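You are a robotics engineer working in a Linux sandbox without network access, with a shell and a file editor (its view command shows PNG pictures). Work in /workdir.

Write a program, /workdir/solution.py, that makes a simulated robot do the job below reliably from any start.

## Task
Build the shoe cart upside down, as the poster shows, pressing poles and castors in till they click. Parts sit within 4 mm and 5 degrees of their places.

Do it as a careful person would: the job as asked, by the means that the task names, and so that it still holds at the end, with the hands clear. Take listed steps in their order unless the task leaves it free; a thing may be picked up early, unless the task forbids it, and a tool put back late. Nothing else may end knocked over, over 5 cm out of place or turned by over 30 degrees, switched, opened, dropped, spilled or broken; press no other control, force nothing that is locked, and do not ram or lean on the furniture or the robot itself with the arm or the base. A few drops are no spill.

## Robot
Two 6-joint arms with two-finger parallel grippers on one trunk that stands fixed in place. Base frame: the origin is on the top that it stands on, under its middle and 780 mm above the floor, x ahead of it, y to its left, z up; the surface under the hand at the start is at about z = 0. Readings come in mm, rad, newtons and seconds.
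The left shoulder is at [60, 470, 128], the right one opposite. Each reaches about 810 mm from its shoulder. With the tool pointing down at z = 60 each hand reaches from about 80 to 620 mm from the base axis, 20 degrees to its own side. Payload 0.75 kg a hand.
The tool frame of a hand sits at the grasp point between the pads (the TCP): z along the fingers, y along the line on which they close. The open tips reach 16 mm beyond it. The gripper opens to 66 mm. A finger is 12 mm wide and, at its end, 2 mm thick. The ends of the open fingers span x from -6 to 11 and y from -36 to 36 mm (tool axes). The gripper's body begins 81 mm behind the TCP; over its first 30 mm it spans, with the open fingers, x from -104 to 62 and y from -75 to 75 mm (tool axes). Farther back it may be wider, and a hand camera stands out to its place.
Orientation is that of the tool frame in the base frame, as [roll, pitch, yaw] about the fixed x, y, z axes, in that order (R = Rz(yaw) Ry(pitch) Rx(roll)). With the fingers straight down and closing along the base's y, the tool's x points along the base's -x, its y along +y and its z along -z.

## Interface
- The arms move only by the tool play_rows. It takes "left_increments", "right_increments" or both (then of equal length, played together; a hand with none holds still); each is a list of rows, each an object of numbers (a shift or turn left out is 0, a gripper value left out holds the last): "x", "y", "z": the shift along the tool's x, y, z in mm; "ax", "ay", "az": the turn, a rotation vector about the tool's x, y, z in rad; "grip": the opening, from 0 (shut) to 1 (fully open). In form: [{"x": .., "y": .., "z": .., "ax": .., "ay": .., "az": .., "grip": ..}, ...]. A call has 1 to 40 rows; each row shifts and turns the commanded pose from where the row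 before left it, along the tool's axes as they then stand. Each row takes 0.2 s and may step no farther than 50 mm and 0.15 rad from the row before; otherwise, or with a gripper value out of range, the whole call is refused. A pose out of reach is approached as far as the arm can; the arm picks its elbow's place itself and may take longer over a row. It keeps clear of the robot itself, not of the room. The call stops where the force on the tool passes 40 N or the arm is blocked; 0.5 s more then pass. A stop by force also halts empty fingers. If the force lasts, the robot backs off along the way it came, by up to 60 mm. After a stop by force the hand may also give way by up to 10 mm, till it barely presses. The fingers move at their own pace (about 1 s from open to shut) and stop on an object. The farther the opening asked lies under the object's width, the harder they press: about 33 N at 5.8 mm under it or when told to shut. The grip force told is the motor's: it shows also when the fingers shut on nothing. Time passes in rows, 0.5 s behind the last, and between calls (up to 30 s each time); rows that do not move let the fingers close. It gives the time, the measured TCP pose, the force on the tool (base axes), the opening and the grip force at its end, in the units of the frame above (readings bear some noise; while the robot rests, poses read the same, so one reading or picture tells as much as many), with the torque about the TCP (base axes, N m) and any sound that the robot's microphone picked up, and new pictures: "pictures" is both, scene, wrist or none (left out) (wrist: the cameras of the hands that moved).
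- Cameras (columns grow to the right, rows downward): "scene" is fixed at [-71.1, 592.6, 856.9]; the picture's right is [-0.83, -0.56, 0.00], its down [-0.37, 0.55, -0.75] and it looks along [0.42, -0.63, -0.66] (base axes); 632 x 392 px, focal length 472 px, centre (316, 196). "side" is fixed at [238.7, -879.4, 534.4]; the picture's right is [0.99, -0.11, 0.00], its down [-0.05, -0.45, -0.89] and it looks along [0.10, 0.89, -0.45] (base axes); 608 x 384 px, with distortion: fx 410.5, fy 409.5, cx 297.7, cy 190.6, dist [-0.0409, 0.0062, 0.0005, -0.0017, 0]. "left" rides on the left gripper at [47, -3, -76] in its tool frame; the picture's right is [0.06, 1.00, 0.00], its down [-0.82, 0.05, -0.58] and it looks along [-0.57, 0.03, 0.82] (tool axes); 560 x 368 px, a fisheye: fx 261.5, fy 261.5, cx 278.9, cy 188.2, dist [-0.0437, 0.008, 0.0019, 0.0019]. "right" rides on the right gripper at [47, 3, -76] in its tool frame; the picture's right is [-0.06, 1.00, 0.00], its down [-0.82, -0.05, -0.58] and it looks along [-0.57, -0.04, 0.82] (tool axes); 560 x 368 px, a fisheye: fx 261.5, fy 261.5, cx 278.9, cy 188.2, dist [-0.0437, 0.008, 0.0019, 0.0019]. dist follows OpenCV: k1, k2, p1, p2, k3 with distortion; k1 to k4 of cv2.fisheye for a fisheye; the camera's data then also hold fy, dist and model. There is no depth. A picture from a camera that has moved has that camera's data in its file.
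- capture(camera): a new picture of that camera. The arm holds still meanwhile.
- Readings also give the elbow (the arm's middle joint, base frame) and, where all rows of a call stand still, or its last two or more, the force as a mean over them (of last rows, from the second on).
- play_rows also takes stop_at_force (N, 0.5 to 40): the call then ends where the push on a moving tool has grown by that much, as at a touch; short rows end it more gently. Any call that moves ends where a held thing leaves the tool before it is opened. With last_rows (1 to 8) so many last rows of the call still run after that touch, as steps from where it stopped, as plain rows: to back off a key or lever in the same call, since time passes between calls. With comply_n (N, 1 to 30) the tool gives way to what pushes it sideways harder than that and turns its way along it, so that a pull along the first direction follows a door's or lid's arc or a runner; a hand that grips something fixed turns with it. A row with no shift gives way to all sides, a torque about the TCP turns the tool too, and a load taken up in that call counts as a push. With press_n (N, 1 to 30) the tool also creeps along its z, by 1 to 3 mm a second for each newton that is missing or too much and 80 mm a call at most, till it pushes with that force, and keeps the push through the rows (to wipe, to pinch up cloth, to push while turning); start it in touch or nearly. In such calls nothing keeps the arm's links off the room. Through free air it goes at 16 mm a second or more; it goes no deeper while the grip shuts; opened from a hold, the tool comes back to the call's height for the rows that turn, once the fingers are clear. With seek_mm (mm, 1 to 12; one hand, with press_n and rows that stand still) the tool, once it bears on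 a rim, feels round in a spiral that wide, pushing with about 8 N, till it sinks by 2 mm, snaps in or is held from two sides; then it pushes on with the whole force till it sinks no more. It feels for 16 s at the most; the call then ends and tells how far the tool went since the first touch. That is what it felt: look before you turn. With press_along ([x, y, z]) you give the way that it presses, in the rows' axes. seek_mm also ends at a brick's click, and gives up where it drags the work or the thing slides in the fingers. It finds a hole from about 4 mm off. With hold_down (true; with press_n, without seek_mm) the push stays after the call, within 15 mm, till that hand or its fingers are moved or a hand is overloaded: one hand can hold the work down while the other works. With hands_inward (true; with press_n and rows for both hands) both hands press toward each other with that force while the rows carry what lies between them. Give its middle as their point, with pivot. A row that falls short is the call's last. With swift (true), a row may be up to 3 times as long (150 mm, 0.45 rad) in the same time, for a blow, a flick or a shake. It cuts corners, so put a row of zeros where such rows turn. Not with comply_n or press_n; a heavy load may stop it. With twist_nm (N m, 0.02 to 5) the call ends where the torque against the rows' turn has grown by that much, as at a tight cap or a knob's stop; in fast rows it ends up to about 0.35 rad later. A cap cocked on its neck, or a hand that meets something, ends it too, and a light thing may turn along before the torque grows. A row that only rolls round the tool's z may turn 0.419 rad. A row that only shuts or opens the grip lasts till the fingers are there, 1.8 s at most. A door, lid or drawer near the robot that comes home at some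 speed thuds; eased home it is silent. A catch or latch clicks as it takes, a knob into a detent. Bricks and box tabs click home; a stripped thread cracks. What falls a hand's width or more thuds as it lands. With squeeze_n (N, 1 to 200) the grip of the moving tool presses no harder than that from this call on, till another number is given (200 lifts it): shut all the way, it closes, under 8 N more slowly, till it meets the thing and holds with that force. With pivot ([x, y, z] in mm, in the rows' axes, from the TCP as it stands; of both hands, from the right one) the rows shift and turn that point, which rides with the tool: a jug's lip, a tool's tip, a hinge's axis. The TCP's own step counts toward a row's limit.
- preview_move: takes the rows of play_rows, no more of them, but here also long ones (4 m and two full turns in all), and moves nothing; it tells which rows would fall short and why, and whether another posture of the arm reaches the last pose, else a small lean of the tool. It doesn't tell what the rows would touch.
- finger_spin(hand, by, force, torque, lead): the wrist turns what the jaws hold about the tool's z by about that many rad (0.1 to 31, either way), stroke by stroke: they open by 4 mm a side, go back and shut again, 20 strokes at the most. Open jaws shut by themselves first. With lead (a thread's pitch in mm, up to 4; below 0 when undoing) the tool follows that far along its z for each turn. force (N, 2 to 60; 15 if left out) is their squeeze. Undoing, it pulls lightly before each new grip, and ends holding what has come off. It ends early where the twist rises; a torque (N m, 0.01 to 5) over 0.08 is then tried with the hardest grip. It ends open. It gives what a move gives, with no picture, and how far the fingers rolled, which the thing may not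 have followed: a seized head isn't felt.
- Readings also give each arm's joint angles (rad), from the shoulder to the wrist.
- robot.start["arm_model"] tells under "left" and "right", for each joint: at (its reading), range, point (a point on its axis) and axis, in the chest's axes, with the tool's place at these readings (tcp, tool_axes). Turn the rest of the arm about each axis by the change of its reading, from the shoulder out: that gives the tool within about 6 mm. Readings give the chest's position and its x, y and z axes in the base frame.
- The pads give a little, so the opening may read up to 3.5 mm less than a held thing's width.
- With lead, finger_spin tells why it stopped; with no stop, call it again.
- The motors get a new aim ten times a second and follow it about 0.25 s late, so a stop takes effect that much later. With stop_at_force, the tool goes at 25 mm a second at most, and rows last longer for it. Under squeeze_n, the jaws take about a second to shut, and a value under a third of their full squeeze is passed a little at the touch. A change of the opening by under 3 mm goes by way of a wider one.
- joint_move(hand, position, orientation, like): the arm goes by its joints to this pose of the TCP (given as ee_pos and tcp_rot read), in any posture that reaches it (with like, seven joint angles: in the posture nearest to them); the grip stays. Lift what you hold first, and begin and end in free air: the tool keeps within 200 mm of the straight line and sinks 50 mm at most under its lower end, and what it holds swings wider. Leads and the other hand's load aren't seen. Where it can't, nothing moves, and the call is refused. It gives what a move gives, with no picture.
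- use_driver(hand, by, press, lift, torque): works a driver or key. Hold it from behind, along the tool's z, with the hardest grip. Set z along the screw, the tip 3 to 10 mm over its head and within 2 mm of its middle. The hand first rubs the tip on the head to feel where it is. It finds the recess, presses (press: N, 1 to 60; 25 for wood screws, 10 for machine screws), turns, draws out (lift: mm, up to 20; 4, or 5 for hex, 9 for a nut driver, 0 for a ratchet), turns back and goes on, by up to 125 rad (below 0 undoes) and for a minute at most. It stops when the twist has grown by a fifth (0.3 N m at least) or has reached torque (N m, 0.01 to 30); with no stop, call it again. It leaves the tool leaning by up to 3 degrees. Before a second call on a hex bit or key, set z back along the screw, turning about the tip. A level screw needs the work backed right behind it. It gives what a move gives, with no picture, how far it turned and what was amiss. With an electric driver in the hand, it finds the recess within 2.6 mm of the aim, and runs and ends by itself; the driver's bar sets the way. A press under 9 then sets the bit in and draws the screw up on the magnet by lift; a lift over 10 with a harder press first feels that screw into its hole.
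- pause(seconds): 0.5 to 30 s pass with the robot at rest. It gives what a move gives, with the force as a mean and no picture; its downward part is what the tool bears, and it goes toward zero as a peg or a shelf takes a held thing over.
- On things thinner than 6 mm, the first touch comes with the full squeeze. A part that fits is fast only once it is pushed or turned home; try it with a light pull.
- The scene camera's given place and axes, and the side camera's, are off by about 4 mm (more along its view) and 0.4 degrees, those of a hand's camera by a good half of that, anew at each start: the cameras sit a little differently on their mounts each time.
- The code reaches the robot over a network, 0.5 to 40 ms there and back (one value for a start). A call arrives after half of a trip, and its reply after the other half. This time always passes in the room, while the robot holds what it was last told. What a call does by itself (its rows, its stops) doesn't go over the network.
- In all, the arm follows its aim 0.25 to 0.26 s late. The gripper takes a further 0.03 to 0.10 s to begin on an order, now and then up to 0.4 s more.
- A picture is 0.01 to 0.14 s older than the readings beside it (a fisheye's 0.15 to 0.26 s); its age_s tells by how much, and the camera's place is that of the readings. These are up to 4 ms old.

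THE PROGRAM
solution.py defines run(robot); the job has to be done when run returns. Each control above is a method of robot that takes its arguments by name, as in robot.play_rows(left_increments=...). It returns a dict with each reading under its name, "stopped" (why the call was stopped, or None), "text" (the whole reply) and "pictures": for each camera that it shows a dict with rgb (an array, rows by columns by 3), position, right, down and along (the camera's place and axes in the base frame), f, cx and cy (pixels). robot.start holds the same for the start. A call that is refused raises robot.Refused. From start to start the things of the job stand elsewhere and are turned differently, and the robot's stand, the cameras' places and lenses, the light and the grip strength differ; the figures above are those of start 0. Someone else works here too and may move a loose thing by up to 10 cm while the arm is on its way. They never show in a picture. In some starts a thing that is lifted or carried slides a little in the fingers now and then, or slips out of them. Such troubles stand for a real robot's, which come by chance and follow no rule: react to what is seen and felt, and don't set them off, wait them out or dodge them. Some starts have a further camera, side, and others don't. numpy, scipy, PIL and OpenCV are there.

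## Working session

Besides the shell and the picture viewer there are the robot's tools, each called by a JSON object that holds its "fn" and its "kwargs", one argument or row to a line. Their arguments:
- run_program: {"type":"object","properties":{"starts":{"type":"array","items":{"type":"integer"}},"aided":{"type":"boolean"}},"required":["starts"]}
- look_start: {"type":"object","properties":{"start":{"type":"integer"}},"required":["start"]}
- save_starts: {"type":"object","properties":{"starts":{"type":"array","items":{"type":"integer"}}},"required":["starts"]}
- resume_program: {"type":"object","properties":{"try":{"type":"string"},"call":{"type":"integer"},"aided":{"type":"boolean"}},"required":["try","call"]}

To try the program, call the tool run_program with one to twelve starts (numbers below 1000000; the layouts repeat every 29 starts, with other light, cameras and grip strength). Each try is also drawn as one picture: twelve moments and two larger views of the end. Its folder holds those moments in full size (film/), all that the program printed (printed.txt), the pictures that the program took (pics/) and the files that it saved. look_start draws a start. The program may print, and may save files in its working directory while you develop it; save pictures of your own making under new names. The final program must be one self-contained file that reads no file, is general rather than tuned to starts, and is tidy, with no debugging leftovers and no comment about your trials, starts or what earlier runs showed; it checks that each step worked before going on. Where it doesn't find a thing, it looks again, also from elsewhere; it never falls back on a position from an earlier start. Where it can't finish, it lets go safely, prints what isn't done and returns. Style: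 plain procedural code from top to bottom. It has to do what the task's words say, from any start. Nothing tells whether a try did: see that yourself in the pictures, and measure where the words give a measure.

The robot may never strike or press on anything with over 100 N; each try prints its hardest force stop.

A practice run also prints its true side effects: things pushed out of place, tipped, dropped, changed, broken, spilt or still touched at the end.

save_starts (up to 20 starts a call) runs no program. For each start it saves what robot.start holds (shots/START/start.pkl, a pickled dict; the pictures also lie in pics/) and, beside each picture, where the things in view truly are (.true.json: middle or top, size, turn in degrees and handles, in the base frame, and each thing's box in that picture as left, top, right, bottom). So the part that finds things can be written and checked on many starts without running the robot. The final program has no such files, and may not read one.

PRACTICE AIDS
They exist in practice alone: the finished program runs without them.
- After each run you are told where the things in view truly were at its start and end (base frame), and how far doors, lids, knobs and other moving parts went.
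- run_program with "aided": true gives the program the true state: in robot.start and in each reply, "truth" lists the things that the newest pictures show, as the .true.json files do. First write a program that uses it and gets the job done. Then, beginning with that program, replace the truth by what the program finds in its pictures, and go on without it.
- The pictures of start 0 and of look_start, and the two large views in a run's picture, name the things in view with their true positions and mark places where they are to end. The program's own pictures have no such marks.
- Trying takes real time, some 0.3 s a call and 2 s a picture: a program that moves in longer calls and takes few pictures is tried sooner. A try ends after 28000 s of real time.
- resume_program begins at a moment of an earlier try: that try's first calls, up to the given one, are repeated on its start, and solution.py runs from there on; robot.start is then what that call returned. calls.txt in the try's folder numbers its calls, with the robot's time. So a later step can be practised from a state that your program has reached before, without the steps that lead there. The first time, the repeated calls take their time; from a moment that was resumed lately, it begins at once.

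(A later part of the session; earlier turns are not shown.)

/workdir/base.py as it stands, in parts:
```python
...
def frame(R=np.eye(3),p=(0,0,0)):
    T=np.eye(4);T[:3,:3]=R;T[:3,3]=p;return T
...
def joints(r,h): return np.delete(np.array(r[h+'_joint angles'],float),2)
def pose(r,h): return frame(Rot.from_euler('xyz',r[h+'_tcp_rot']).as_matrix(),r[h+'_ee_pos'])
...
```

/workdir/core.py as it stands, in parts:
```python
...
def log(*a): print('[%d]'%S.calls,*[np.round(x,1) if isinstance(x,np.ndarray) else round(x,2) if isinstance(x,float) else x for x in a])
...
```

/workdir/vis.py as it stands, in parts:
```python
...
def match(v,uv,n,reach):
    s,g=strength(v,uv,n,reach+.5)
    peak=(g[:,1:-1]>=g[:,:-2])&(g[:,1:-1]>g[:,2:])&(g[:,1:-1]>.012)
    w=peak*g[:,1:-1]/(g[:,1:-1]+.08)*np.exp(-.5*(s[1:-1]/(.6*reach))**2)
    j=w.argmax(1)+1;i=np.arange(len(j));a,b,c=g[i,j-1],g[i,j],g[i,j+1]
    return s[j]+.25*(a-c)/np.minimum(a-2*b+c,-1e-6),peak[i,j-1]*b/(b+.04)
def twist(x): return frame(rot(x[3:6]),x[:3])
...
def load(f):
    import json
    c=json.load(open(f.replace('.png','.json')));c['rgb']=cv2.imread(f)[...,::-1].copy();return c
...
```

```bash
cd /workdir
cat > t7.py <<'E'
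from core import *
np.set_printoptions(suppress=True,linewidth=220,precision=2)
St=pickle.load(open('runs/008_start0/end.pkl','rb'))
h='right';C=None;prev=None
for i,(name,k,r) in enumerate(St['trace']):
    if name=='joint_move' and k['hand']==h: C=frame(Rot.from_euler('xyz',k['orientation']).as_matrix(),k['position'])
    elif name=='play_rows':
        for w in k['right_increments']: C=C@twist([w.get(a,0) for a in ('x','y','z','ax','ay','az')])
    else: continue
    q=joints(r,h);qm=min(ik(h,pose(r,h)),key=lambda s:norm(s-q));c=min(ik(h,C),key=lambda s:norm(s-q))
    if prev is not None and (26<i<50 or 56<i<78): 
        T,pts,ax=fk(h,q,True);F=np.array(r[h+'_wrist_force']);M=np.array(r[h+'_wrist_torque'])
        tau=np.array([(np.cross(T[:3,3]-p,F)*1e-3+M)@a for p,a in zip(pts,ax)])
        print(i,name[0],'moved',np.round((qm-prev)*1e3).astype(int),'lead',np.round((c-qm)*1e3).astype(int),'tau',tau)
    prev=qm
E
timeout 100 python3 t7.py
```

```text
27 p moved [  5   2   9  -5 -29  -1] lead [ 2 -3  0 -5 -7  3] tau [-0.01 -0.98 -0.78  0.03 -0.29  0.01]
28 p moved [-1  1  1 -7 -3  4] lead [ 4 -7 -3  2  5 -4] tau [-0.48 -0.79 -0.67  0.07 -0.25 -0.04]
29 p moved [ 2  1  0  8 14 -5] lead [  3 -10  -4  -4   2  -2] tau [-0.75 -0.54 -0.29  0.15 -0.23  0.  ]
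30 p moved [ 0 -1  0 -2  8  2] lead [  2 -12  -7   1  -5  -5] tau [-0.25 -0.46 -0.17  0.03 -0.18 -0.03]
31 p moved [ 1  0  0  8  2 -9] lead [  0 -15  -8  -4 -10   3] tau [ 0.05  0.18  0.4  -0.01  0.12 -0.  ]
32 p moved [ 0  1  0  1 -9  5] lead [ -1 -19 -10  -4  -9   4] tau [-0.22  0.13  0.5   0.03  0.16 -0.  ]
33 p moved [-1 -1 -1 -5 -6 10] lead [ -1 -21 -11   1  -7   0] tau [-0.19  0.31  0.32  0.02  0.2  -0.01]
34 p moved [ 21  -5   0  43  12 -26] lead [  5 -47  -1   6   2  -5] tau [-0.62  1.02 -0.42  0.08  0.1  -0.03]
35 p moved [  7 -32   7  11  16 -18] lead [  4 -45   1   6  -4  -5] tau [ 0.16  1.33 -0.45  0.01  0.22  0.02]
36 p moved [ 0 -2  1 -5  2  1] lead [  3 -41   1  10 -10  -7] tau [-0.26  1.38  0.01  0.11  0.29  0.06]
37 p moved [ 0  0  0 -5  0  3] lead [  3 -37   2  14 -15 -12] tau [ 0.    1.25  0.11 -0.03  0.32 -0.03]
38 p moved [ 1  0  0  3 -6 -1] lead [  1 -34   4  12 -13 -12] tau [-0.08  0.21 -0.71 -0.    0.   -0.  ]
39 p moved [  0  -1   1  12 -10 -11] lead [  0 -30   2   0  -7  -2] tau [ 0.42  0.66 -0.54 -0.07  0.14  0.01]
40 p moved [ 0  0  1  4 -1 -5] lead [ -1 -27   1 -11   0  10] tau [-0.37  0.76  0.04  0.04  0.1  -0.01]
41 p moved [-18  16 -15 -50   3  44] lead [ -6  -3 -17 -11  -2   9] tau [ 0.52 -0.44  0.64 -0.08 -0.    0.03]
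42 p moved [-17  33 -29 -18  -1  23] lead [ -4  -7 -12  -1   1   2] tau [ 0.11 -0.75  0.56 -0.05 -0.13 -0.02]
43 p moved [ 0  0 -2  6  1 -3] lead [ -1 -12  -2   1   0  -3] tau [-0.19 -0.5  -0.28 -0.01 -0.09 -0.05]
44 p moved [ 1  0  2  7  3 -5] lead [  1 -17   4   0  -2  -4] tau [ 0.16 -0.83 -0.97 -0.02 -0.39  0.01]
45 p moved [ 1  0 11 -1  0  0] lead [  3 -23   2   7  -2 -11] tau [ 0.16 -0.2  -0.95 -0.05 -0.15 -0.01]
46 p moved [  7   0   0  14   7 -23] lead [  0 -28   1  -7  -8   6] tau [ 0.11  0.5  -0.42  0.    0.11  0.  ]
47 p moved [ 1  0  3 -5 -6  5] lead [  2 -34  -2  -8  -5   6] tau [-0.13  0.5  -0.29 -0.    0.1  -0.03]
48 p moved [  0   4 -15 -14 -19  12] lead [ -3  -4 -12 -12  -5   7] tau [ 0.44 -0.49  0.73 -0.07  0.03  0.01]
49 p moved [ -7  33 -16 -32  -2  30] lead [  1  -5 -12  11  -5 -10] tau [-0.23 -0.68  0.53  0.06 -0.04  0.03]
57 p moved [  6  -2   3  -4 -21  -3] lead [  2 -36 -10  -2  -4   2] tau [-0.15 -0.01 -1.44 -0.02 -0.91  0.01]
58 p moved [ 1  1  7 -1 -6  3] lead [ -3 -33  -9  -2   1   0] tau [-0.25  0.28 -1.21 -0.09 -0.82 -0.02]
59 p moved [-1 -1  2 -7 13  4] lead [ -5 -28 -10   5  -6  -1] tau [0.48 0.74 0.95 0.12 0.4  0.01]
60 p moved [-5  0  1 -1 -3  3] lead [ -4 -23 -13   8  -4  -1] tau [ 0.26  0.79  0.51  0.04  0.23 -0.02]
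61 p moved [-5  0 -4  6  1  2] lead [ -3 -20 -11   4  -6   0] tau [ 0.52  0.8   1.19  0.09  0.55 -0.01]
62 p moved [ 0  0 -1 -2  1  6] lead [ -3 -16 -12   8  -7  -3] tau [-0.19  0.46  0.55 -0.01  0.3   0.01]
63 p moved [ 18   0   0 -29  -3  40] lead [  4 -12 -14   2  -2   1] tau [-0.19  0.14  0.18  0.03  0.16  0.04]
64 p moved [ 14   0  -6 -11   3  10] lead [  3  -9 -11   4  -4  -4] tau [ 0.55  0.28  1.15  0.12  0.63 -0.  ]
65 p moved [  1   0  -1   7   0 -12] lead [ 0 -6 -7  3 -3  0] tau [ 0.25 -0.32 -0.09  0.02  0.05 -0.02]
66 p moved [ 0 -1  2 -2  2  2] lead [ -2  -3  -7  10  -5 -11] tau [-0.18  0.06  0.66  0.03  0.37  0.05]
67 p moved [ 0  4 -2  0  0 -3] lead [ -4  -3  -2  15  -8 -16] tau [ 0.27 -0.61 -0.67  0.03 -0.25 -0.  ]
68 p moved [ -1   0   5  15  -7 -18] lead [-4  0 -5  5 -4 -5] tau [-0.34 -0.79 -1.01 -0.06 -0.41 -0.02]
69 p moved [ -4   5   2   9   2 -11] lead [-1 -2 -5 -9 -5  9] tau [ 0.72 -0.21  0.6   0.11  0.4  -0.03]
70 p moved [-18   1  53   3 -42  -7] lead [ -6 -20   0   5  -3  -6] tau [-0.18 -0.74 -1.36 -0.08 -0.66 -0.04]
71 p moved [ -9  -1   4   5   1 -11] lead [ -6 -38   2   8  -5  -5] tau [-0.66 -0.01 -1.3  -0.12 -0.87  0.  ]
72 p moved [ -2 -11   3   2   3   0] lead [ -4 -46   3  11  -9  -7] tau [-0.14  0.63 -0.57 -0.01 -0.58  0.01]
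73 p moved [ -1 -11   2   9  -1  -6] lead [  1 -46  -3   1  -9   3] tau [-0.1   1.3  -0.13 -0.01 -0.34 -0.  ]
74 p moved [ 3 -5  1 -8 -4 11] lead [  2 -42  -7   6  -5  -4] tau [-0.39  0.39 -0.79 -0.07 -0.55 -0.02]
75 p moved [ 2  0 -1  4 -1 -2] lead [  3 -39 -11   0  -3   1] tau [ 0.4   0.99  0.19  0.04 -0.1  -0.03]
76 p moved [ 5  0 -2 -3  2  5] lead [  2 -34 -13   1  -4  -1] tau [-0.1   0.76  0.1   0.   -0.1   0.01]
77 p moved [ 15  -1 -43 -24  32  27] lead [  2 -23 -22  -1   8   2] tau [0.27 1.05 1.   0.09 0.37 0.03]
```

```bash
cd /workdir; cat > t7.py <<'E'
from core import *
import re
np.set_printoptions(suppress=True,linewidth=220,precision=4)
def lever(q):
    a,b=q[1]+BEND,q[1]+q[2];w=np.sin(b)*np.cos(q[4])+np.cos(b)*np.sin(q[4])*np.cos(q[3])
    return np.sin(a),np.sin(b),w,np.sin(b)*np.sin(q[3])*np.sin(q[4]), np.sin(b)*np.cos(q[3])*np.cos(q[4])+np.cos(b)*np.sin(q[4])
for s in (0,6,9):
  L=pickle.load(open(f'runs/007_start{s}/log.pkl','rb'));X=[]
  for l in open(f'runs/007_start{s}/out.txt'):
    m=re.match(r'(\d+)  (\w+) .*err \[(.*?)\]',l)
    if not m: continue
    i,h=int(m[1]),m[2];e=np.array(m[3].split(),float);T=pose(L[i],h);q=joints(L[i],h)
    C=frame(rot(D(e[3:])).T@T[:3,:3],T[:3,3]-e[:3])
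    try: c=min(ik(h,C),key=lambda s:norm(s-q));qm=min(ik(h,T),key=lambda s:norm(s-q))
    except ValueError: continue
    X.append((q,c-qm,q-joints(L[i-1],h)))
  for j in range(6):
    A=[];b=[]
    for q,l,d in X:
        if abs(d[j])<.05: continue
        sa,sb,w,w3,w4=lever(q);g=[0,1.2*sa+sb+.27*w,sb+.27*w,w3,w4,0][j];sg=np.sign(d[j])
        A.append([g,sg,sg*abs(g),1]);b.append(l[j])
    A,b=np.array(A),np.array(b)*1e3;x=np.linalg.lstsq(A,b,rcond=None)[0];print(s,j,len(b),x.round(1),np.std(A@x-b).round(1))
E
timeout 100 python3 t7.py
```

```text
0 0 37 [ 0.   3.8  0.  -0.2] 2.0
0 1 31 [-14.1   8.4   7.2   0.5] 2.5
0 2 33 [  3.6   6.7   1.8 -10. ] 4.4
0 3 37 [ 6.7  3.9  2.9 -0. ] 2.4
0 4 34 [-5.5  6.  -3.8  0.9] 3.2
0 5 38 [0.  5.  0.  1.1] 3.2
6 0 37 [ 0.   3.   0.  -0.7] 1.7
6 1 31 [-15.2   7.4   6.7   2.2] 1.9
6 2 33 [-1.1  3.8  3.2 -5.8] 3.2
6 3 37 [4.9 2.9 3.4 1. ] 2.5
6 4 34 [-4.4  5.6 -4.5  0.6] 3.1
6 5 37 [0.  4.  0.  0.2] 3.4
9 0 37 [ 0.   2.8  0.  -0.5] 1.5
9 1 31 [-14.1   8.2   6.8  -0.2] 2.2
9 2 33 [-2.1  6.5  2.7 -3.8] 3.2
9 3 37 [6.2 2.9 3.  0.3] 2.4
9 4 35 [-4.6  6.  -2.9 -0.3] 3.2
9 5 38 [ 0.   4.6  0.  -0.1] 3.3
```

```bash
cd /workdir; ls -la; wc -l *.py
```

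```text
total 244
drwxr-xr-x  8 agent agent  4096 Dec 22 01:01 .
drwxr-xr-x 22 root  root   4096 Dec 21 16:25 ..
drwxr-xr-x  2 agent agent  4096 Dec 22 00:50 __pycache__
-rw-r--r--  1 agent agent  3691 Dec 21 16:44 base.py
-rw-r--r--  1 agent agent 87881 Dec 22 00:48 cal0.pkl
-rw-r--r--  1 agent agent 44024 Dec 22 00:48 cal6.pkl
-rw-r--r--  1 agent agent  4340 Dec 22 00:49 core.py
-rw-r--r--  1 agent agent  1656 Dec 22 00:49 dev.py
-rw-r--r--  1 agent agent  1743 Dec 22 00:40 exp.py
-rw-r--r--  1 agent agent  1118 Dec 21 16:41 mont.py
-rw-r--r--  1 agent agent   480 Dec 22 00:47 o5.txt
drwxr-xr-x  2 agent agent  4096 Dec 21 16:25 pics
drwxr-xr-x 14 agent agent  4096 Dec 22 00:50 runs
drwxr-xr-x 42 agent agent  4096 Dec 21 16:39 shots
-rw-r--r--  1 agent agent   707 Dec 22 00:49 solution.py
drwxr-xr-x  3 agent agent  4096 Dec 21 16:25 start0
-rw-r--r--  1 agent agent   708 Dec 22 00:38 t1.py
-rw-r--r--  1 agent agent   382 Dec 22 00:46 t2.py
-rw-r--r--  1 agent agent   949 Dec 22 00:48 t3.py
-rw-r--r--  1 agent agent  2099 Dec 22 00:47 t4.py
-rw-r--r--  1 agent agent  1321 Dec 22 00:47 t5.py
-rw-r--r--  1 agent agent   641 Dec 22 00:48 t6.py
-rw-r--r--  1 agent agent  1177 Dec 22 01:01 t7.py
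-rw-r--r--  1 agent agent   702 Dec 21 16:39 tab.py
drwxr-xr-x  2 agent agent  4096 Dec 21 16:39 v
-rw-r--r--  1 agent agent  9566 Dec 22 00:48 vis.py
   81 base.py
   80 core.py
   26 dev.py
   32 exp.py
   21 mont.py
   14 solution.py
   13 t1.py
    9 t2.py
   21 t3.py
   34 t4.py
   27 t5.py
   10 t6.py
   23 t7.py
   14 tab.py
  150 vis.py
  555 total
```

```bash
cd /workdir; cat base.py core.py dev.py
```

```text
import numpy as np, cv2, pickle, os
from scipy.spatial.transform import Rotation as Rot
norm=np.linalg.norm
def unit(v): 
    v=np.asarray(v,float); return v/np.maximum(norm(v,axis=-1,keepdims=True),1e-12)
def rot(w): return Rot.from_rotvec(w).as_matrix()
def rvec(R): return Rot.from_matrix(R).as_rotvec()
def Rx(a): return rot([a,0,0])
def Ry(a): return rot([0,a,0])
def Rz(a): return rot([0,0,a])
def frame(R=np.eye(3),p=(0,0,0)):
    T=np.eye(4);T[:3,:3]=R;T[:3,3]=p;return T
inv=np.linalg.inv
def apply(T,P): return np.asarray(P,float)@T[:3,:3].T+T[:3,3]
D=np.radians
DOWN=np.diag([-1.,1,-1])
SH={'left':np.array([60,470,128.]),'right':np.array([60,-470,128.])}
SG={'left':-1,'right':1}
L1,L2,L3,BEND=305.94,300.,199.7,0.1974
LO=np.array([-3.054,-1.815,0.035,-3.054,-1.8326,-3.054]);HI=np.array([3.054,1.2217,3.1067,3.054,2.199,3.054])
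def fk(h,q,full=False):
    s=SG[h];A=Rz(s*q[0])
    e=SH[h]+A@Ry(q[1]+BEND)@[0,0,L1]
    B=A@Ry(q[1]+q[2]);w=e+B@[0,0,L2]
    C=B@Rz(s*q[3]);R=C@Ry(q[4])@Rz(s*q[5])
    T=frame(R,w+R@[0,0,L3])
    if full: return T,[SH[h],SH[h],e,w,w,w],[s*np.array([0,0,1.]),A[:,1],A[:,1],s*B[:,2],C[:,1],s*R[:,2]]
    return T
def ik(h,T):
    s=SG[h];w=T[:3,3]-L3*T[:3,2]-SH[h];d=norm(w)
    if d>597 or d<120: return []
    yaw=np.arctan2(w[1],w[0]);el=np.arctan2(np.hypot(w[0],w[1]),w[2])
    a=np.arccos((L1*L1+d*d-L2*L2)/(2*L1*d));b=np.arccos((L2*L2+d*d-L1*L1)/(2*L2*d))
    q1=el-a-BEND;q2=el+b-q1
    M=(Rz(yaw)@Ry(q1+q2)).T@T[:3,:3];out=[]
    for g in (1,-1):
        q=np.array([s*yaw,q1,q2,s*np.arctan2(g*M[1,2],g*M[0,2]),g*np.arccos(np.clip(M[2,2],-1,1)),s*np.arctan2(g*M[2,1],-g*M[2,0])])
        if (q>LO+.03).all() and (q<HI-.03).all(): out.append(q)
    return out
def joints(r,h): return np.delete(np.array(r[h+'_joint angles'],float),2)
def pose(r,h): return frame(Rot.from_euler('xyz',r[h+'_tcp_rot']).as_matrix(),r[h+'_ee_pos'])
def cam_frame(c):
    R=np.array([c['right'],c['down'],c['along']],float).T
    u,_,v=np.linalg.svd(R);return frame(u@v,c['position'])
def project(c,P):
    """camera-frame points to pixels"""
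    P=np.asarray(P,float);x,y,z=P[...,0],P[...,1],P[...,2];k=c.get('dist')
    if c.get('model')=='fisheye':
        r=np.hypot(x,y)+1e-9;t=np.arctan2(r,z);t2=t*t
        s=t*(1+t2*(k[0]+t2*(k[1]+t2*(k[2]+t2*k[3]))))/r;u,v=x*s,y*s
    else:
        z=np.maximum(z,1);u,v=x/z,y/z
        if k is not None:
            r2=u*u+v*v;s=1+r2*(k[0]+r2*(k[1]+r2*k[4]))
            u,v=u*s+2*k[2]*u*v+k[3]*(r2+2*u*u),v*s+k[2]*(r2+2*v*v)+2*k[3]*u*v
    return np.stack([c['cx']+c['f']*u,c['cy']+c.get('fy',c['f'])*v],-1)
def rays(c,uv):
    uv=np.asarray(uv,float);u=(uv[...,0]-c['cx'])/c['f'];v=(uv[...,1]-c['cy'])/c.get('fy',c['f']);k=c.get('dist')
    if c.get('model')=='fisheye':
        d=np.hypot(u,v)+1e-9;t=d.copy()
        for _ in range(8):
            t2=t*t;t=d/(1+t2*(k[0]+t2*(k[1]+t2*(k[2]+t2*k[3]))))
        return np.stack([u/d*np.sin(t),v/d*np.sin(t),np.cos(t)],-1)
    if k is not None:
        u0,v0=u,v
        for _ in range(6):
            r2=u*u+v*v;s=1+r2*(k[0]+r2*(k[1]+r2*k[4]));u,v=u0/s,v0/s
    return unit(np.stack([u,v,np.ones_like(u)],-1))
def rows_along(Ts):
    out=[]
    for A,B in zip(Ts,Ts[1:]):
        d=inv(A)@B;w=rvec(d[:3,:3])
        out.append(dict(zip(('x','y','z','ax','ay','az'),map(float,[*d[:3,3],*w]))))
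    return out
def line(A,B,step=45,astep=.14):
    w=rvec(A[:3,:3].T@B[:3,:3]);d=B[:3,3]-A[:3,3]
    n=int(max(1,np.ceil(norm(d)/step),np.ceil(norm(w)/astep)))
    return [frame(A[:3,:3]@rot(w*i/n),A[:3,3]+d*i/n) for i in range(n+1)]
def aim(az,dip,roll=0):
    """tool pointing to azimuth az, dip below the horizon, camera below"""
    return Rz(az)@Ry(np.pi/2+dip)@Rz(roll)
from vis import *
from scipy.optimize import least_squares
BACKLASH=D([.25,.14,.13,.22,.15,.5])
CAL_SPREAD=np.array([.02,.008,.008,.04,.04,.04,.001,.001, 1.5,1.5,3,.003,.003, 4,4,3,.003,.003])
CAL_MEAN=np.r_[np.zeros(6),-.0004,-.001,np.zeros(10)]
S=NS()
WHITE,BLUE=shelf(8.3),shelf(6.4)
SOCKETS=np.array([(sx*166.2,sy*101.3,34.) for sx,sy in ((1,1),(-1,1),(-1,-1),(1,-1))])
def log(*a): print('[%d]'%S.calls,*[np.round(x,1) if isinstance(x,np.ndarray) else round(x,2) if isinstance(x,float) else x for x in a])
def begin(robot):
    S.robot=robot;S.r=dict(robot.start);S.calls=0;S.trace=[]
    S.q={h:joints(S.r,h) for h in SH};S.cal={h:CAL_MEAN.copy() for h in SH};S.sights=[]
    S.mount={h:inv(pose(S.r,h))@cam_frame(S.r['pictures'][h]) for h in SH} if 'left' in S.r.get('pictures',{}) else {}
def call(name,**k):
    r=getattr(S.robot,name)(**k);S.calls+=1
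    S.r={**S.r,'pictures':{},'sound':None,**r}
    for h in SH:
        q=joints(S.r,h);S.q[h]=np.clip(S.q[h],q-BACKLASH,q+BACKLASH)
    S.trace.append((name,k,{a:b for a,b in S.r.items() if a not in('pictures',)}))
    return S.r
def true_pose(h,q,c):
    a,b=q[1]+BEND,q[1]+q[2];reach=np.sin(b)*L2*1.35+110*(np.sin(b)*np.cos(q[4])+np.cos(b)*np.sin(q[4])*np.cos(q[3]))
    sag=np.array([0,c[6]*(reach+2.1*L1*np.sin(a)),c[7]*reach,0,0,0])*.00981
    return frame(rot([c[16],c[17],0]),SH[h]+c[13:16])@frame(p=-SH[h])@fk(h,q+c[:6]+sag)@twist(np.r_[c[8:13],0])
def hand(h): return true_pose(h,S.q[h],S.cal[h])
def gap_between(A,B): return np.r_[B[:3,3]-A[:3,3],rvec(B[:3,:3]@A[:3,:3].T)]
def postures(h,T):
    out=[]
    for q in ik(h,T):
        for _ in range(3):
            sols=ik(h,fk(h,q)@inv(true_pose(h,q,S.cal[h]))@T)
            if not sols: break
            q=min(sols,key=lambda s:norm(s-q))
        else: out.append(q)
    return out
def swing(h,q):
    T=fk(h,q)
    return call('joint_move',hand=h,position=T[:3,3].tolist(),orientation=Rot.from_matrix(T[:3,:3]).as_euler('xyz').tolist(),like=np.insert(q,2,0).tolist())
def goto(h,T):
    q=min(postures(h,T),key=lambda q:norm(q-S.q[h]));return swing(h,q)
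def play(h,rows,**k): return call('play_rows',**{h+'_increments':rows},**k)
def slide(h,T,step=30,**k):
    A=pose(S.r,h);E=A[:3,:3]@hand(h)[:3,:3].T;g=gap_between(hand(h),T)
    return play(h,rows_along(line(A,frame(rot(E@g[3:])@A[:3,:3],A[:3,3]+E@g[:3]),step,.1)),**k)
def settle(h,T,tol=.8,n=6):
    for i in range(n):
        g=gap_between(hand(h),T)
        if norm(g[:3])<tol and norm(g[3:])<.012*tol: break
        slide(h,T)
    return i
def grip(h,gap,**k): return play(h,[dict(grip=float(np.clip(gap/66,0,1)))],**k)
def snap(h):
    pic=call('capture',camera=h)['pictures'][h];v=prepare(pic)
    v.h,v.q,v.hand=h,S.q[h].copy(),hand(h);v.T=v.hand@S.mount[h];v.n=S.calls;v.gap=S.r[h+'_finger_gap']
    v.ok[cover(v,fingers(v.gap),inv(S.mount[h]),4)]=0
    return v
def sight(v,names,span):
    items=[(S.models[n],inv(v.T)@S.at[n]) for n in names]
    w,_=shift_search(v,items,span)
    F=fit([(v,M) for M,_ in items],lambda x:[twist(x)@T for _,T in items],[15]*3+[.1]*3,np.r_[0,0,0,w],(10,8,6,4))
    for n,(M,T) in zip(names,items):
        T=twist(F.x)@T;G=fit([(v,M)],lambda x:[twist(x)@T],[15]*3+[.05]*3,None,(6,4,3,2,2))
        log('sight',v.h,n,G.score,G.seen[0],F.x[:3],np.degrees(F.x[3:]))
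        if G.score>.5 and G.seen[0,0]>40:
            S.sights.append((v.h,v.q,n,twist(G.x)@T,np.linalg.cholesky(inv(6*G.cov+np.diag([1,1,1,.004,.004,.004])**2)).T))
def calibrate():
    names=list(S.guess);spread=np.r_[CAL_SPREAD,CAL_SPREAD,np.tile([6,6,6,.06,.06,.06],len(names))]
    def unpack(x):
        x=x*spread;return {h:CAL_MEAN+x[18*i:18*i+18] for i,h in enumerate(SH)},{n:S.guess[n]@twist(x[36+6*i:42+6*i]) for i,n in enumerate(names)}
    def misfit(x):
        cal,at=unpack(x);out=[x]
        for h,q,n,Z,L in S.sights:
            E=inv(true_pose(h,q,cal[h])@S.mount[h])@at[n]@inv(Z);e=L@np.r_[E[:3,3],rvec(E[:3,:3])]
            out.append(e/(1+e@e/30)**.35)
        return np.concatenate(out)
    R=least_squares(misfit,getattr(S,'x',np.zeros(len(spread))),max_nfev=6);S.x=R.x
    cal,at=unpack(S.x);S.cal=cal;S.at.update(at);return R.fun[len(spread):].reshape(-1,6)
def view_pose(eye,target,roll=0,lift=20):
    d=unit(np.subtract(target,eye));R=aim(np.arctan2(d[1],d[0]),np.arcsin(-d[2]),roll)@Ry(D(lift))
    return frame(R,eye)
from core import *
import faulthandler,sys
np.set_printoptions(suppress=True,linewidth=200)
def dev_begin(robot,limit=900):
    faulthandler.dump_traceback_later(limit,exit=True,file=open('watchdog.txt','w'));sys.stdout=open('out.txt','w',buffering=1);begin(robot)
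def truth(name): return [t for t in S.r['truth'] if t['name']==name]
def tpose(t,dz=0): return frame(Rz(D(t['yaw'])),np.array(t['centre'])+[0,0,dz])
def checkpoint(name='state.pkl'): pickle.dump({k:v for k,v in vars(S).items() if k not in('robot',)},open(name,'wb'))
def restore(path):
    r,rb=S.r,S.robot;vars(S).update(pickle.load(open('/workdir/runs/'+path,'rb')));S.r={**S.r,**r};S.trace=[]
def dev_calibrate():
    for h in SH:
        m=mount_of(S.r,h);log('mount',m.x,m.score);S.mount[h]=frame(p=m.x)@S.mount[h]
    S.models={'white':WHITE,'blue':BLUE}
    S.guess={n:tpose(truth(n+' cart shelf')[0],-17) for n in S.models};S.at=dict(S.guess)
    c=S.at['white'][:3,3]
    for h in ('right','left'):
        home=S.q[h].copy();s=SG[h];tgt=c+[0,0 if s>0 else 130,0]
        for k,(eye,roll) in enumerate([((280,-130,260),0),((450,-170,230),0),((170,-60,220),1.5),((330,-60,160),-1.2),((200,-250,330),0),((420,-130,340),0.5),((250,-200,170),3)]):
            T=view_pose(np.array(eye)*[1,s,1]+[0,(0 if s>0 else 100),0],tgt,roll*s)
            if not postures(h,T): log('no ik',eye);continue
            goto(h,T);sight(snap(h),['white','blue'],.14 if k<2 else .08);R=calibrate()
        swing(h,home)
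    log('res',norm(R,axis=1));
    for h in SH: log(h,np.degrees(S.cal[h][:6]),S.cal[h][8:11],S.cal[h][13:16])
    for n in S.at: log(n,S.at[n][:3,3],np.degrees(rvec(S.at[n][:3,:3])))
```

```bash
cd /workdir; cat vis.py; cat solution.py; cat mont.py tab.py
```

```text
from base import *
from scipy.spatial import ConvexHull
from types import SimpleNamespace as NS
def ring(r,z,n=24,c=(0,0),a0=0,a1=2*np.pi):
    a=np.linspace(a0,a1,n,endpoint=a1-a0<6.2)
    return np.c_[c[0]+r*np.cos(a),c[1]+r*np.sin(a),np.full(n,float(z))]
def convex(*pts,sharp=True):
    P=np.vstack(pts);H=ConvexHull(P);E=[]
    for f,(tri,nb) in enumerate(zip(H.simplices,H.neighbors)):
        for k in range(3):
            g=nb[k]
            if g>f and H.equations[f,:3]@H.equations[g,:3]<.9999:
                E.append(np.r_[P[tri[(k+1)%3]],P[tri[(k+2)%3]],H.equations[f,:3],H.equations[g,:3]])
    E=np.array(E).reshape(-1,4,3);c=P.mean(0)
    return NS(planes=np.unique(H.equations.round(5),axis=0),edges=E,sharp=sharp&((E[:,2]*E[:,3]).sum(1)<.6),centre=c,radius=norm(P-c,axis=1).max(),pts=P)
def curve(P,n,closed=True):
    Q=np.roll(P,-1,0);E=np.stack([P,Q,np.broadcast_to(n,P.shape)],1)
    return E if closed else E[:-1]
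def model(solids,curves=(),step=3.):
    return NS(solids=solids,curves=np.vstack(curves) if len(curves) else np.zeros((0,3,3)),step=step)
def hidden(M,eye,P,slack=1.):
    """which points (model frame) have one of the model's solids between them and the eye"""
    out=np.zeros(len(P),bool);d=P-eye;L=norm(d,axis=1);d=d/L[:,None]
    for s in M.solids:
        c=s.centre-eye;near=np.flatnonzero(c@c-(d@c)**2<s.radius**2)
        if not len(near): continue
        den=d[near]@s.planes[:,:3].T;num=-(s.planes[:,:3]@eye+s.planes[:,3]+.15)
        t=num/np.where(np.abs(den)<1e-9,1e-9,den)
        t0=np.where(den<0,t,0).max(1);t1=np.where(den>=0,t,1e9).min(1)
        out[near]|=(t0<t1)&(t0<L[near]-slack)
    return out
def outline(M,eye,step=None):
    """visible edge points, their tangents (inside on the left) and whether they are on the silhouette"""
    step=step or M.step
    A,B,O=[],[],[]
    for s in M.solids:
        E=s.edges;v=eye-E[:,0];fa=(v*E[:,2]).sum(1)>0;fb=(v*E[:,3]).sum(1)>0
        k=(fa!=fb)|(fa&fb&s.sharp);a,b=E[k,0],E[k,1]
        flip=((np.cross(b-a,v[k])*(s.centre-a)).sum(1)<0)[:,None]
        A.append(np.where(flip,b,a));B.append(np.where(flip,a,b));O.append((fa!=fb)[k])
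    C=M.curves;k=(unit(eye-C[:,0])*C[:,2]).sum(1)>.12
    A=np.vstack(A+[C[k,0]]);B=np.vstack(B+[C[k,1]]);O=np.concatenate(O+[np.zeros(k.sum(),bool)])
    L=norm(B-A,axis=1);n=np.maximum(1,np.round(L/step)).astype(int);i=np.repeat(np.arange(len(A)),n)
    f=(np.arange(len(i))-np.repeat(np.cumsum(n)-n,n)+.5)/n[i]
    P=A[i]+(B-A)[i]*f[:,None];k=~hidden(M,eye,P)
    return P[k],unit(B-A)[i][k],O[i][k],(L/n)[i][k]
def sample(img,uv):
    s=uv.shape[:-1];m=uv.reshape(-1,2).astype(np.float32);n=len(m)
    m=np.concatenate([m,np.zeros((-n%512,2),np.float32)]).reshape(-1,512,2)
    if n==0: return np.zeros(s+img.shape[2:],np.float32)
    return cv2.remap(img,m,None,cv2.INTER_LINEAR).reshape((-1,)+img.shape[2:])[:n].reshape(s+img.shape[2:])
def prepare(pic):
    rgb=cv2.GaussianBlur(pic['rgb'].astype(np.float32),(0,0),.7)
    R,G,B=rgb.transpose(2,0,1)
    col=cv2.GaussianBlur(np.dstack([2*(R-B),3*G-1.5*(R+B)]),(0,0),.7)
    v=NS(c=pic,T=cam_frame(pic),rgb=rgb,feat=np.dstack([rgb.mean(2),col]),level=cv2.GaussianBlur(rgb.mean(2),(0,0),4)+25)
    ok=np.zeros(rgb.shape[:2],np.uint8);ok[3:-3,3:-3]=1
    if pic.get('model')=='fisheye':
        yy,xx=np.mgrid[:ok.shape[0],:ok.shape[1]];ok[np.hypot(xx-pic['cx'],yy-pic['cy'])>272]=0
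    v.ok=ok.astype(np.float32);return v
def points(v,M,T,blockers=(),step=None):
    """model edge points of M at camera-frame pose T: 3D, pixels, outward normals, silhouette flag, weight"""
    P,t,o,L=outline(M,inv(T)[:3,3],step);Pc=apply(T,P);uv=project(v.c,Pc)
    d=project(v.c,Pc+t@T[:3,:3].T*.1)-uv;s=norm(d,axis=1)
    k=(sample(v.ok,uv)>.9)&(Pc[:,2]>5)&(s>.01)
    for B,TB in blockers:
        Ti=inv(TB);k[k]&=~hidden(B,Ti[:3,3],apply(Ti,Pc[k]))
    d=unit(d[k]);return P[k],uv[k],np.c_[d[:,1],-d[:,0]]*-1,o[k],np.minimum(L[k]*s[k]*10/4,1)
def strength(v,uv,n,reach):
    s=np.arange(-reach-1,reach+1.1,.5);q=uv[:,None]+n[:,None]*s[:,None];t=n[:,None,::-1]*[1,-1]
    f=(sample(v.feat,q)+sample(v.feat,q+t)+sample(v.feat,q-t))/3
    return s[2:-2],norm(f[:,4:]-f[:,:-4],axis=2)/2*(sample(v.ok,q[:,2:-2])>.9)/(sample(v.level,uv)[:,None]+1e-3)
def match(v,uv,n,reach):
    s,g=strength(v,uv,n,reach+.5)
    peak=(g[:,1:-1]>=g[:,:-2])&(g[:,1:-1]>g[:,2:])&(g[:,1:-1]>.012)
    w=peak*g[:,1:-1]/(g[:,1:-1]+.08)*np.exp(-.5*(s[1:-1]/(.6*reach))**2)
    j=w.argmax(1)+1;i=np.arange(len(j));a,b,c=g[i,j-1],g[i,j],g[i,j+1]
    return s[j]+.25*(a-c)/np.minimum(a-2*b+c,-1e-6),peak[i,j-1]*b/(b+.04)
def twist(x): return frame(rot(x[3:6]),x[:3])
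def fit(terms,place,sig,x=None,reaches=(6,4,3,2,2),blockers=None):
    """terms: (view, model); place(x): each model's pose in its camera's frame; sig: prior spread of x."""
    sig=np.asarray(sig,float);x=np.zeros(len(sig)) if x is None else np.array(x,float)
    for reach in reaches:
        Ts=place(x);Js=[];rs=[];ws=[];full=[]
        dTs=[place(x+np.eye(len(x))[j]*sig[j]*1e-3) for j in range(len(x))]
        for k,((v,M),T) in enumerate(zip(terms,Ts)):
            P,uv,n,o,w0=points(v,M,T,blockers(k,Ts) if blockers else ())
            if not len(P): full.append((0,0));continue
            r,w=match(v,uv,n,reach);r=np.where(w>0,r,0)
            Q=np.stack([apply(d[k],P) for d in dTs]);Js.append((((project(v.c,Q)-uv)*n).sum(2)*1e3).T)
            rs.append(r);ws.append(w*w0);full.append(((w*w0*np.exp(-r*r/2)).sum(),w0.sum()))
        if not Js: return NS(x=x,H=np.eye(len(x)),score=0,seen=np.array(full),cov=np.diag(sig**2))
        J,r,w=np.vstack(Js),np.concatenate(rs),np.concatenate(ws);dx=np.zeros(len(x))
        for c in (reach,reach/2,reach/3.5,reach/3.5):
            W=w/(1+((r-J@dx)/max(c,.6))**2)**2/(1+reach/4)**2
            H=J.T@(J*W[:,None]);dx=np.linalg.solve(H+np.eye(len(x)),J.T@(W*r)-x/sig)
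        x=x+dx*sig
    full=np.array(full)
    return NS(x=x,H=H,score=full[:,0].sum()/max(full[:,1].sum(),1),seen=full,cov=inv(H+np.eye(len(x)))*np.outer(sig,sig))
def shift_search(v,items,span,blockers=()):
    """picture shift (as a camera turn) that best lays the models on the picture's edges"""
    gx=cv2.Sobel(v.feat,-1,1,0)/8/v.level[...,None];gy=cv2.Sobel(v.feat,-1,0,1)/8/v.level[...,None]
    G=cv2.GaussianBlur(np.dstack([(gx*gx).sum(2),(gx*gy).sum(2),(gy*gy).sum(2)]),(0,0),1.2)*v.ok[...,None]
    G=G/(G[...,0]+G[...,2]+.03**2)[...,None]
    Q=[];N=[];W=[]
    for M,T in items:
        P,uv,n,o,w=points(v,M,T,blockers);Q.append(apply(T,P));N.append(n);W.append(w)
    Q,N,W=np.vstack(Q),np.vstack(N),np.concatenate(W);k=slice(None,None,max(1,len(Q)//250));Q,N,W=Q[k],N[k],W[k]
    a=np.arange(-span,span+1e-6,.009);ws=np.stack(np.meshgrid(a,a,np.arange(-span,span+1e-6,.02)),-1).reshape(-1,3)
    ws=ws[norm(ws,axis=1)<=span]
    g=sample(G,project(v.c,np.einsum('hij,nj->hni',rot(ws),Q)))
    nx,ny=N.T;s=((g[...,0]-g[...,2])*(nx*nx-ny*ny)+4*g[...,1]*nx*ny)@W/W.sum()
    return ws[s.argmax()],s.max()
def draw(v,items,scale=2,blockers=(),gamma=.7,cols=[(255,0,0),(0,255,0),(255,0,255),(0,255,255),(255,255,0)]):
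    im=((v.c['rgb']/255.)**gamma*255).astype(np.uint8);im=cv2.resize(im,None,fx=scale,fy=scale,interpolation=cv2.INTER_CUBIC)
    for k,(M,T) in enumerate(items):
        for p in points(v,M,T,blockers)[1]:
            x,y=((p+.5)*scale-.5).round().astype(int);im[y:y+1+(scale>2),x:x+1+(scale>2)]=cols[k%len(cols)]
    return im
def save(ims,out,cols=2):
    h=max(i.shape[0] for i in ims);w=max(i.shape[1] for i in ims);M=np.zeros((h*-(-len(ims)//cols),w*cols,3),np.uint8)
    for k,i in enumerate(ims): M[k//cols*h:k//cols*h+i.shape[0],k%cols*w:k%cols*w+i.shape[1]]=i
    cv2.imwrite(out,M[...,::-1])
def load(f):
    import json
    c=json.load(open(f.replace('.png','.json')));c['rgb']=cv2.imread(f)[...,::-1].copy();return c
def shelf(hole,ax=166.2,ay=101.3,rb=13.4,rim=24.2,rc=13.,low=1.):
    S=[(sx*ax,sy*ay) for sx,sy in ((1,1),(-1,1),(-1,-1),(1,-1))]
    body=[ring(rc-(low if z==0 else 0),z,7,(np.sign(c[0])*(180-rc),np.sign(c[1])*(115-rc)),k*np.pi/2,(k+1)*np.pi/2) for k,c in enumerate(S) for z in (0,rim)]
    return model([convex(*body,sharp=False)]+[convex(ring(rb,rim,20,c),ring(rb,34,20,c)) for c in S],[curve(ring(hole,33,16,c),(0,0,1)) for c in S],5.)
FINGER=[np.array([(8.4,0,17),(-1.5,0,17),(8.4,1.5,17),(-1.5,1.5,17),(21,6,-38),(21,21,-38),(-19,6.5,-57),(-19,22,-57),(10,6,-60)]),
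        np.vstack([(ring(12,y,12)+[14,-48,0])[:,[0,2,1]] for y in (7.5,30)]),
        np.array([(x,y,z) for x in (-19,23) for y in (7,28) for z in (-57,-75)],float)]
def fingers(gap): return [P*[1,s,1]+[0,s*gap/2,0] for s in (1,-1) for P in FINGER]
def cover(v,pieces,T,grow=3):
    m=np.zeros(v.ok.shape,np.uint8);f=np.linspace(0,1,5)[:,None,None,None]
    for P in pieces:
        Q=apply(T,(P[:,None]*f+P[None]*(1-f)).reshape(-1,3))
        cv2.fillConvexPoly(m,cv2.convexHull(project(v.c,Q).round().astype(np.int32)),1)
    return cv2.dilate(m,cv2.getStructuringElement(cv2.MORPH_ELLIPSE,(2*grow+1,)*2))>0
def wrist(r,h):
    v=prepare(r['pictures'][h]);v.mount=inv(pose(r,h))@v.T
    v.ok[cover(v,fingers(r[h+'_finger_gap']),inv(v.mount),5)]=0
    return v
def mount_of(r,h):
    v=prepare(r['pictures'][h]);m=inv(pose(r,h))@v.T
    M=model([convex(P,sharp=False) for P in fingers(r[h+'_finger_gap'])]);v.ok[cover(v,[P for k,P in enumerate(fingers(r[h+'_finger_gap'])) if k%3],inv(m),12)]=0
    pl=lambda x:[inv(frame(p=x)@m)]
    best=max((fit([(v,M)],pl,[1.5]*3,x0,(5,4,3,2,2)) for x0 in [(0,0,0),(2,0,0),(-2,0,0),(0,2,0),(0,-2,0)]),key=lambda F:F.score)
    return best
import sys;sys.path.insert(0,'/workdir')
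from dev import *
def run(robot):
    dev_begin(robot,500);dev_calibrate();checkpoint();log('checkpoint')
    h='right';rng=np.random.default_rng(0)
    print(robot.preview_move(right_increments=[dict(x=10.)]))
    for T0 in [frame(aim(D(40),D(10)),[520,-100,140]),frame(aim(D(40),D(30)),[520,-100,340]),frame(aim(D(0),D(85)),[350,-300,140])]:
        goto(h,T0)
        for k in range(4):
            T=frame(T0[:3,:3],T0[:3,3]+rng.uniform(-10,10,3)*(k>0));E=[]
            for i in range(7):
                slide(h,T);g=gap_between(hand(h),T);E.append('%.1f,%.1f,%.1f/%.1f'%(*g[:3],np.degrees(norm(g[3:]))))
            log(' '.join(E))
    checkpoint('end.pkl')
import sys
from PIL import Image, ImageDraw
import numpy as np
def mont(files,out,cols=2,scale=1.0,crop=None,gamma=0.7):
    ims=[]
    for f in files:
        im=Image.open(f).convert('RGB')
        if crop: im=im.crop(crop)
        a=(np.asarray(im)/255.)**gamma
        im=Image.fromarray((a*255).astype('uint8'))
        im=im.resize((int(im.width*scale),int(im.height*scale)),Image.BICUBIC)
        ImageDraw.Draw(im).text((3,3),f.split('/')[-1],fill=(255,255,0))
        ims.append(im)
    w=max(i.width for i in ims);h=max(i.height for i in ims)
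    M=Image.new('RGB',(w*cols,h*((len(ims)+cols-1)//cols)))
    for i,im in enumerate(ims): M.paste(im,((i%cols)*w,(i//cols)*h))
    M.save(out)
if __name__=='__main__':
    import argparse
    p=argparse.ArgumentParser();p.add_argument('files',nargs='+');p.add_argument('-o',default='v/a.png');p.add_argument('-c',type=int,default=2);p.add_argument('-s',type=float,default=1);p.add_argument('--crop',default=None);p.add_argument('-g',type=float,default=0.7)
    a=p.parse_args(); mont(a.files,a.o,a.c,a.s,tuple(map(int,a.crop.split(','))) if a.crop else None,a.g)
import json,glob,sys,pickle
def things(s):
    T={}
    for f in glob.glob(f'shots/{s}/pics/*.true.json'):
        for t in json.load(open(f))['things']:
            T[(t['name'],tuple(t['centre']))]=t
    return sorted(T.values(),key=lambda t:(t['name'],t['centre']))
if __name__=='__main__':
  for s in range(0,30):
    T=things(s)
    d=pickle.load(open(f'shots/{s}/start.pkl','rb'))
    print('==',s,list(d['pictures']), d['chest position'], d['arm_model']['left']['point'][1])
    for nm in ['white cart shelf','blue cart shelf','cart pole','castor sleeve','castor']:
        print('  ',nm[:8].ljust(8),' | '.join('%d,%d,%d y%d t%d'%(*t['centre'],t['yaw'],t['tilt']) for t in T if t['name']==nm))
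```

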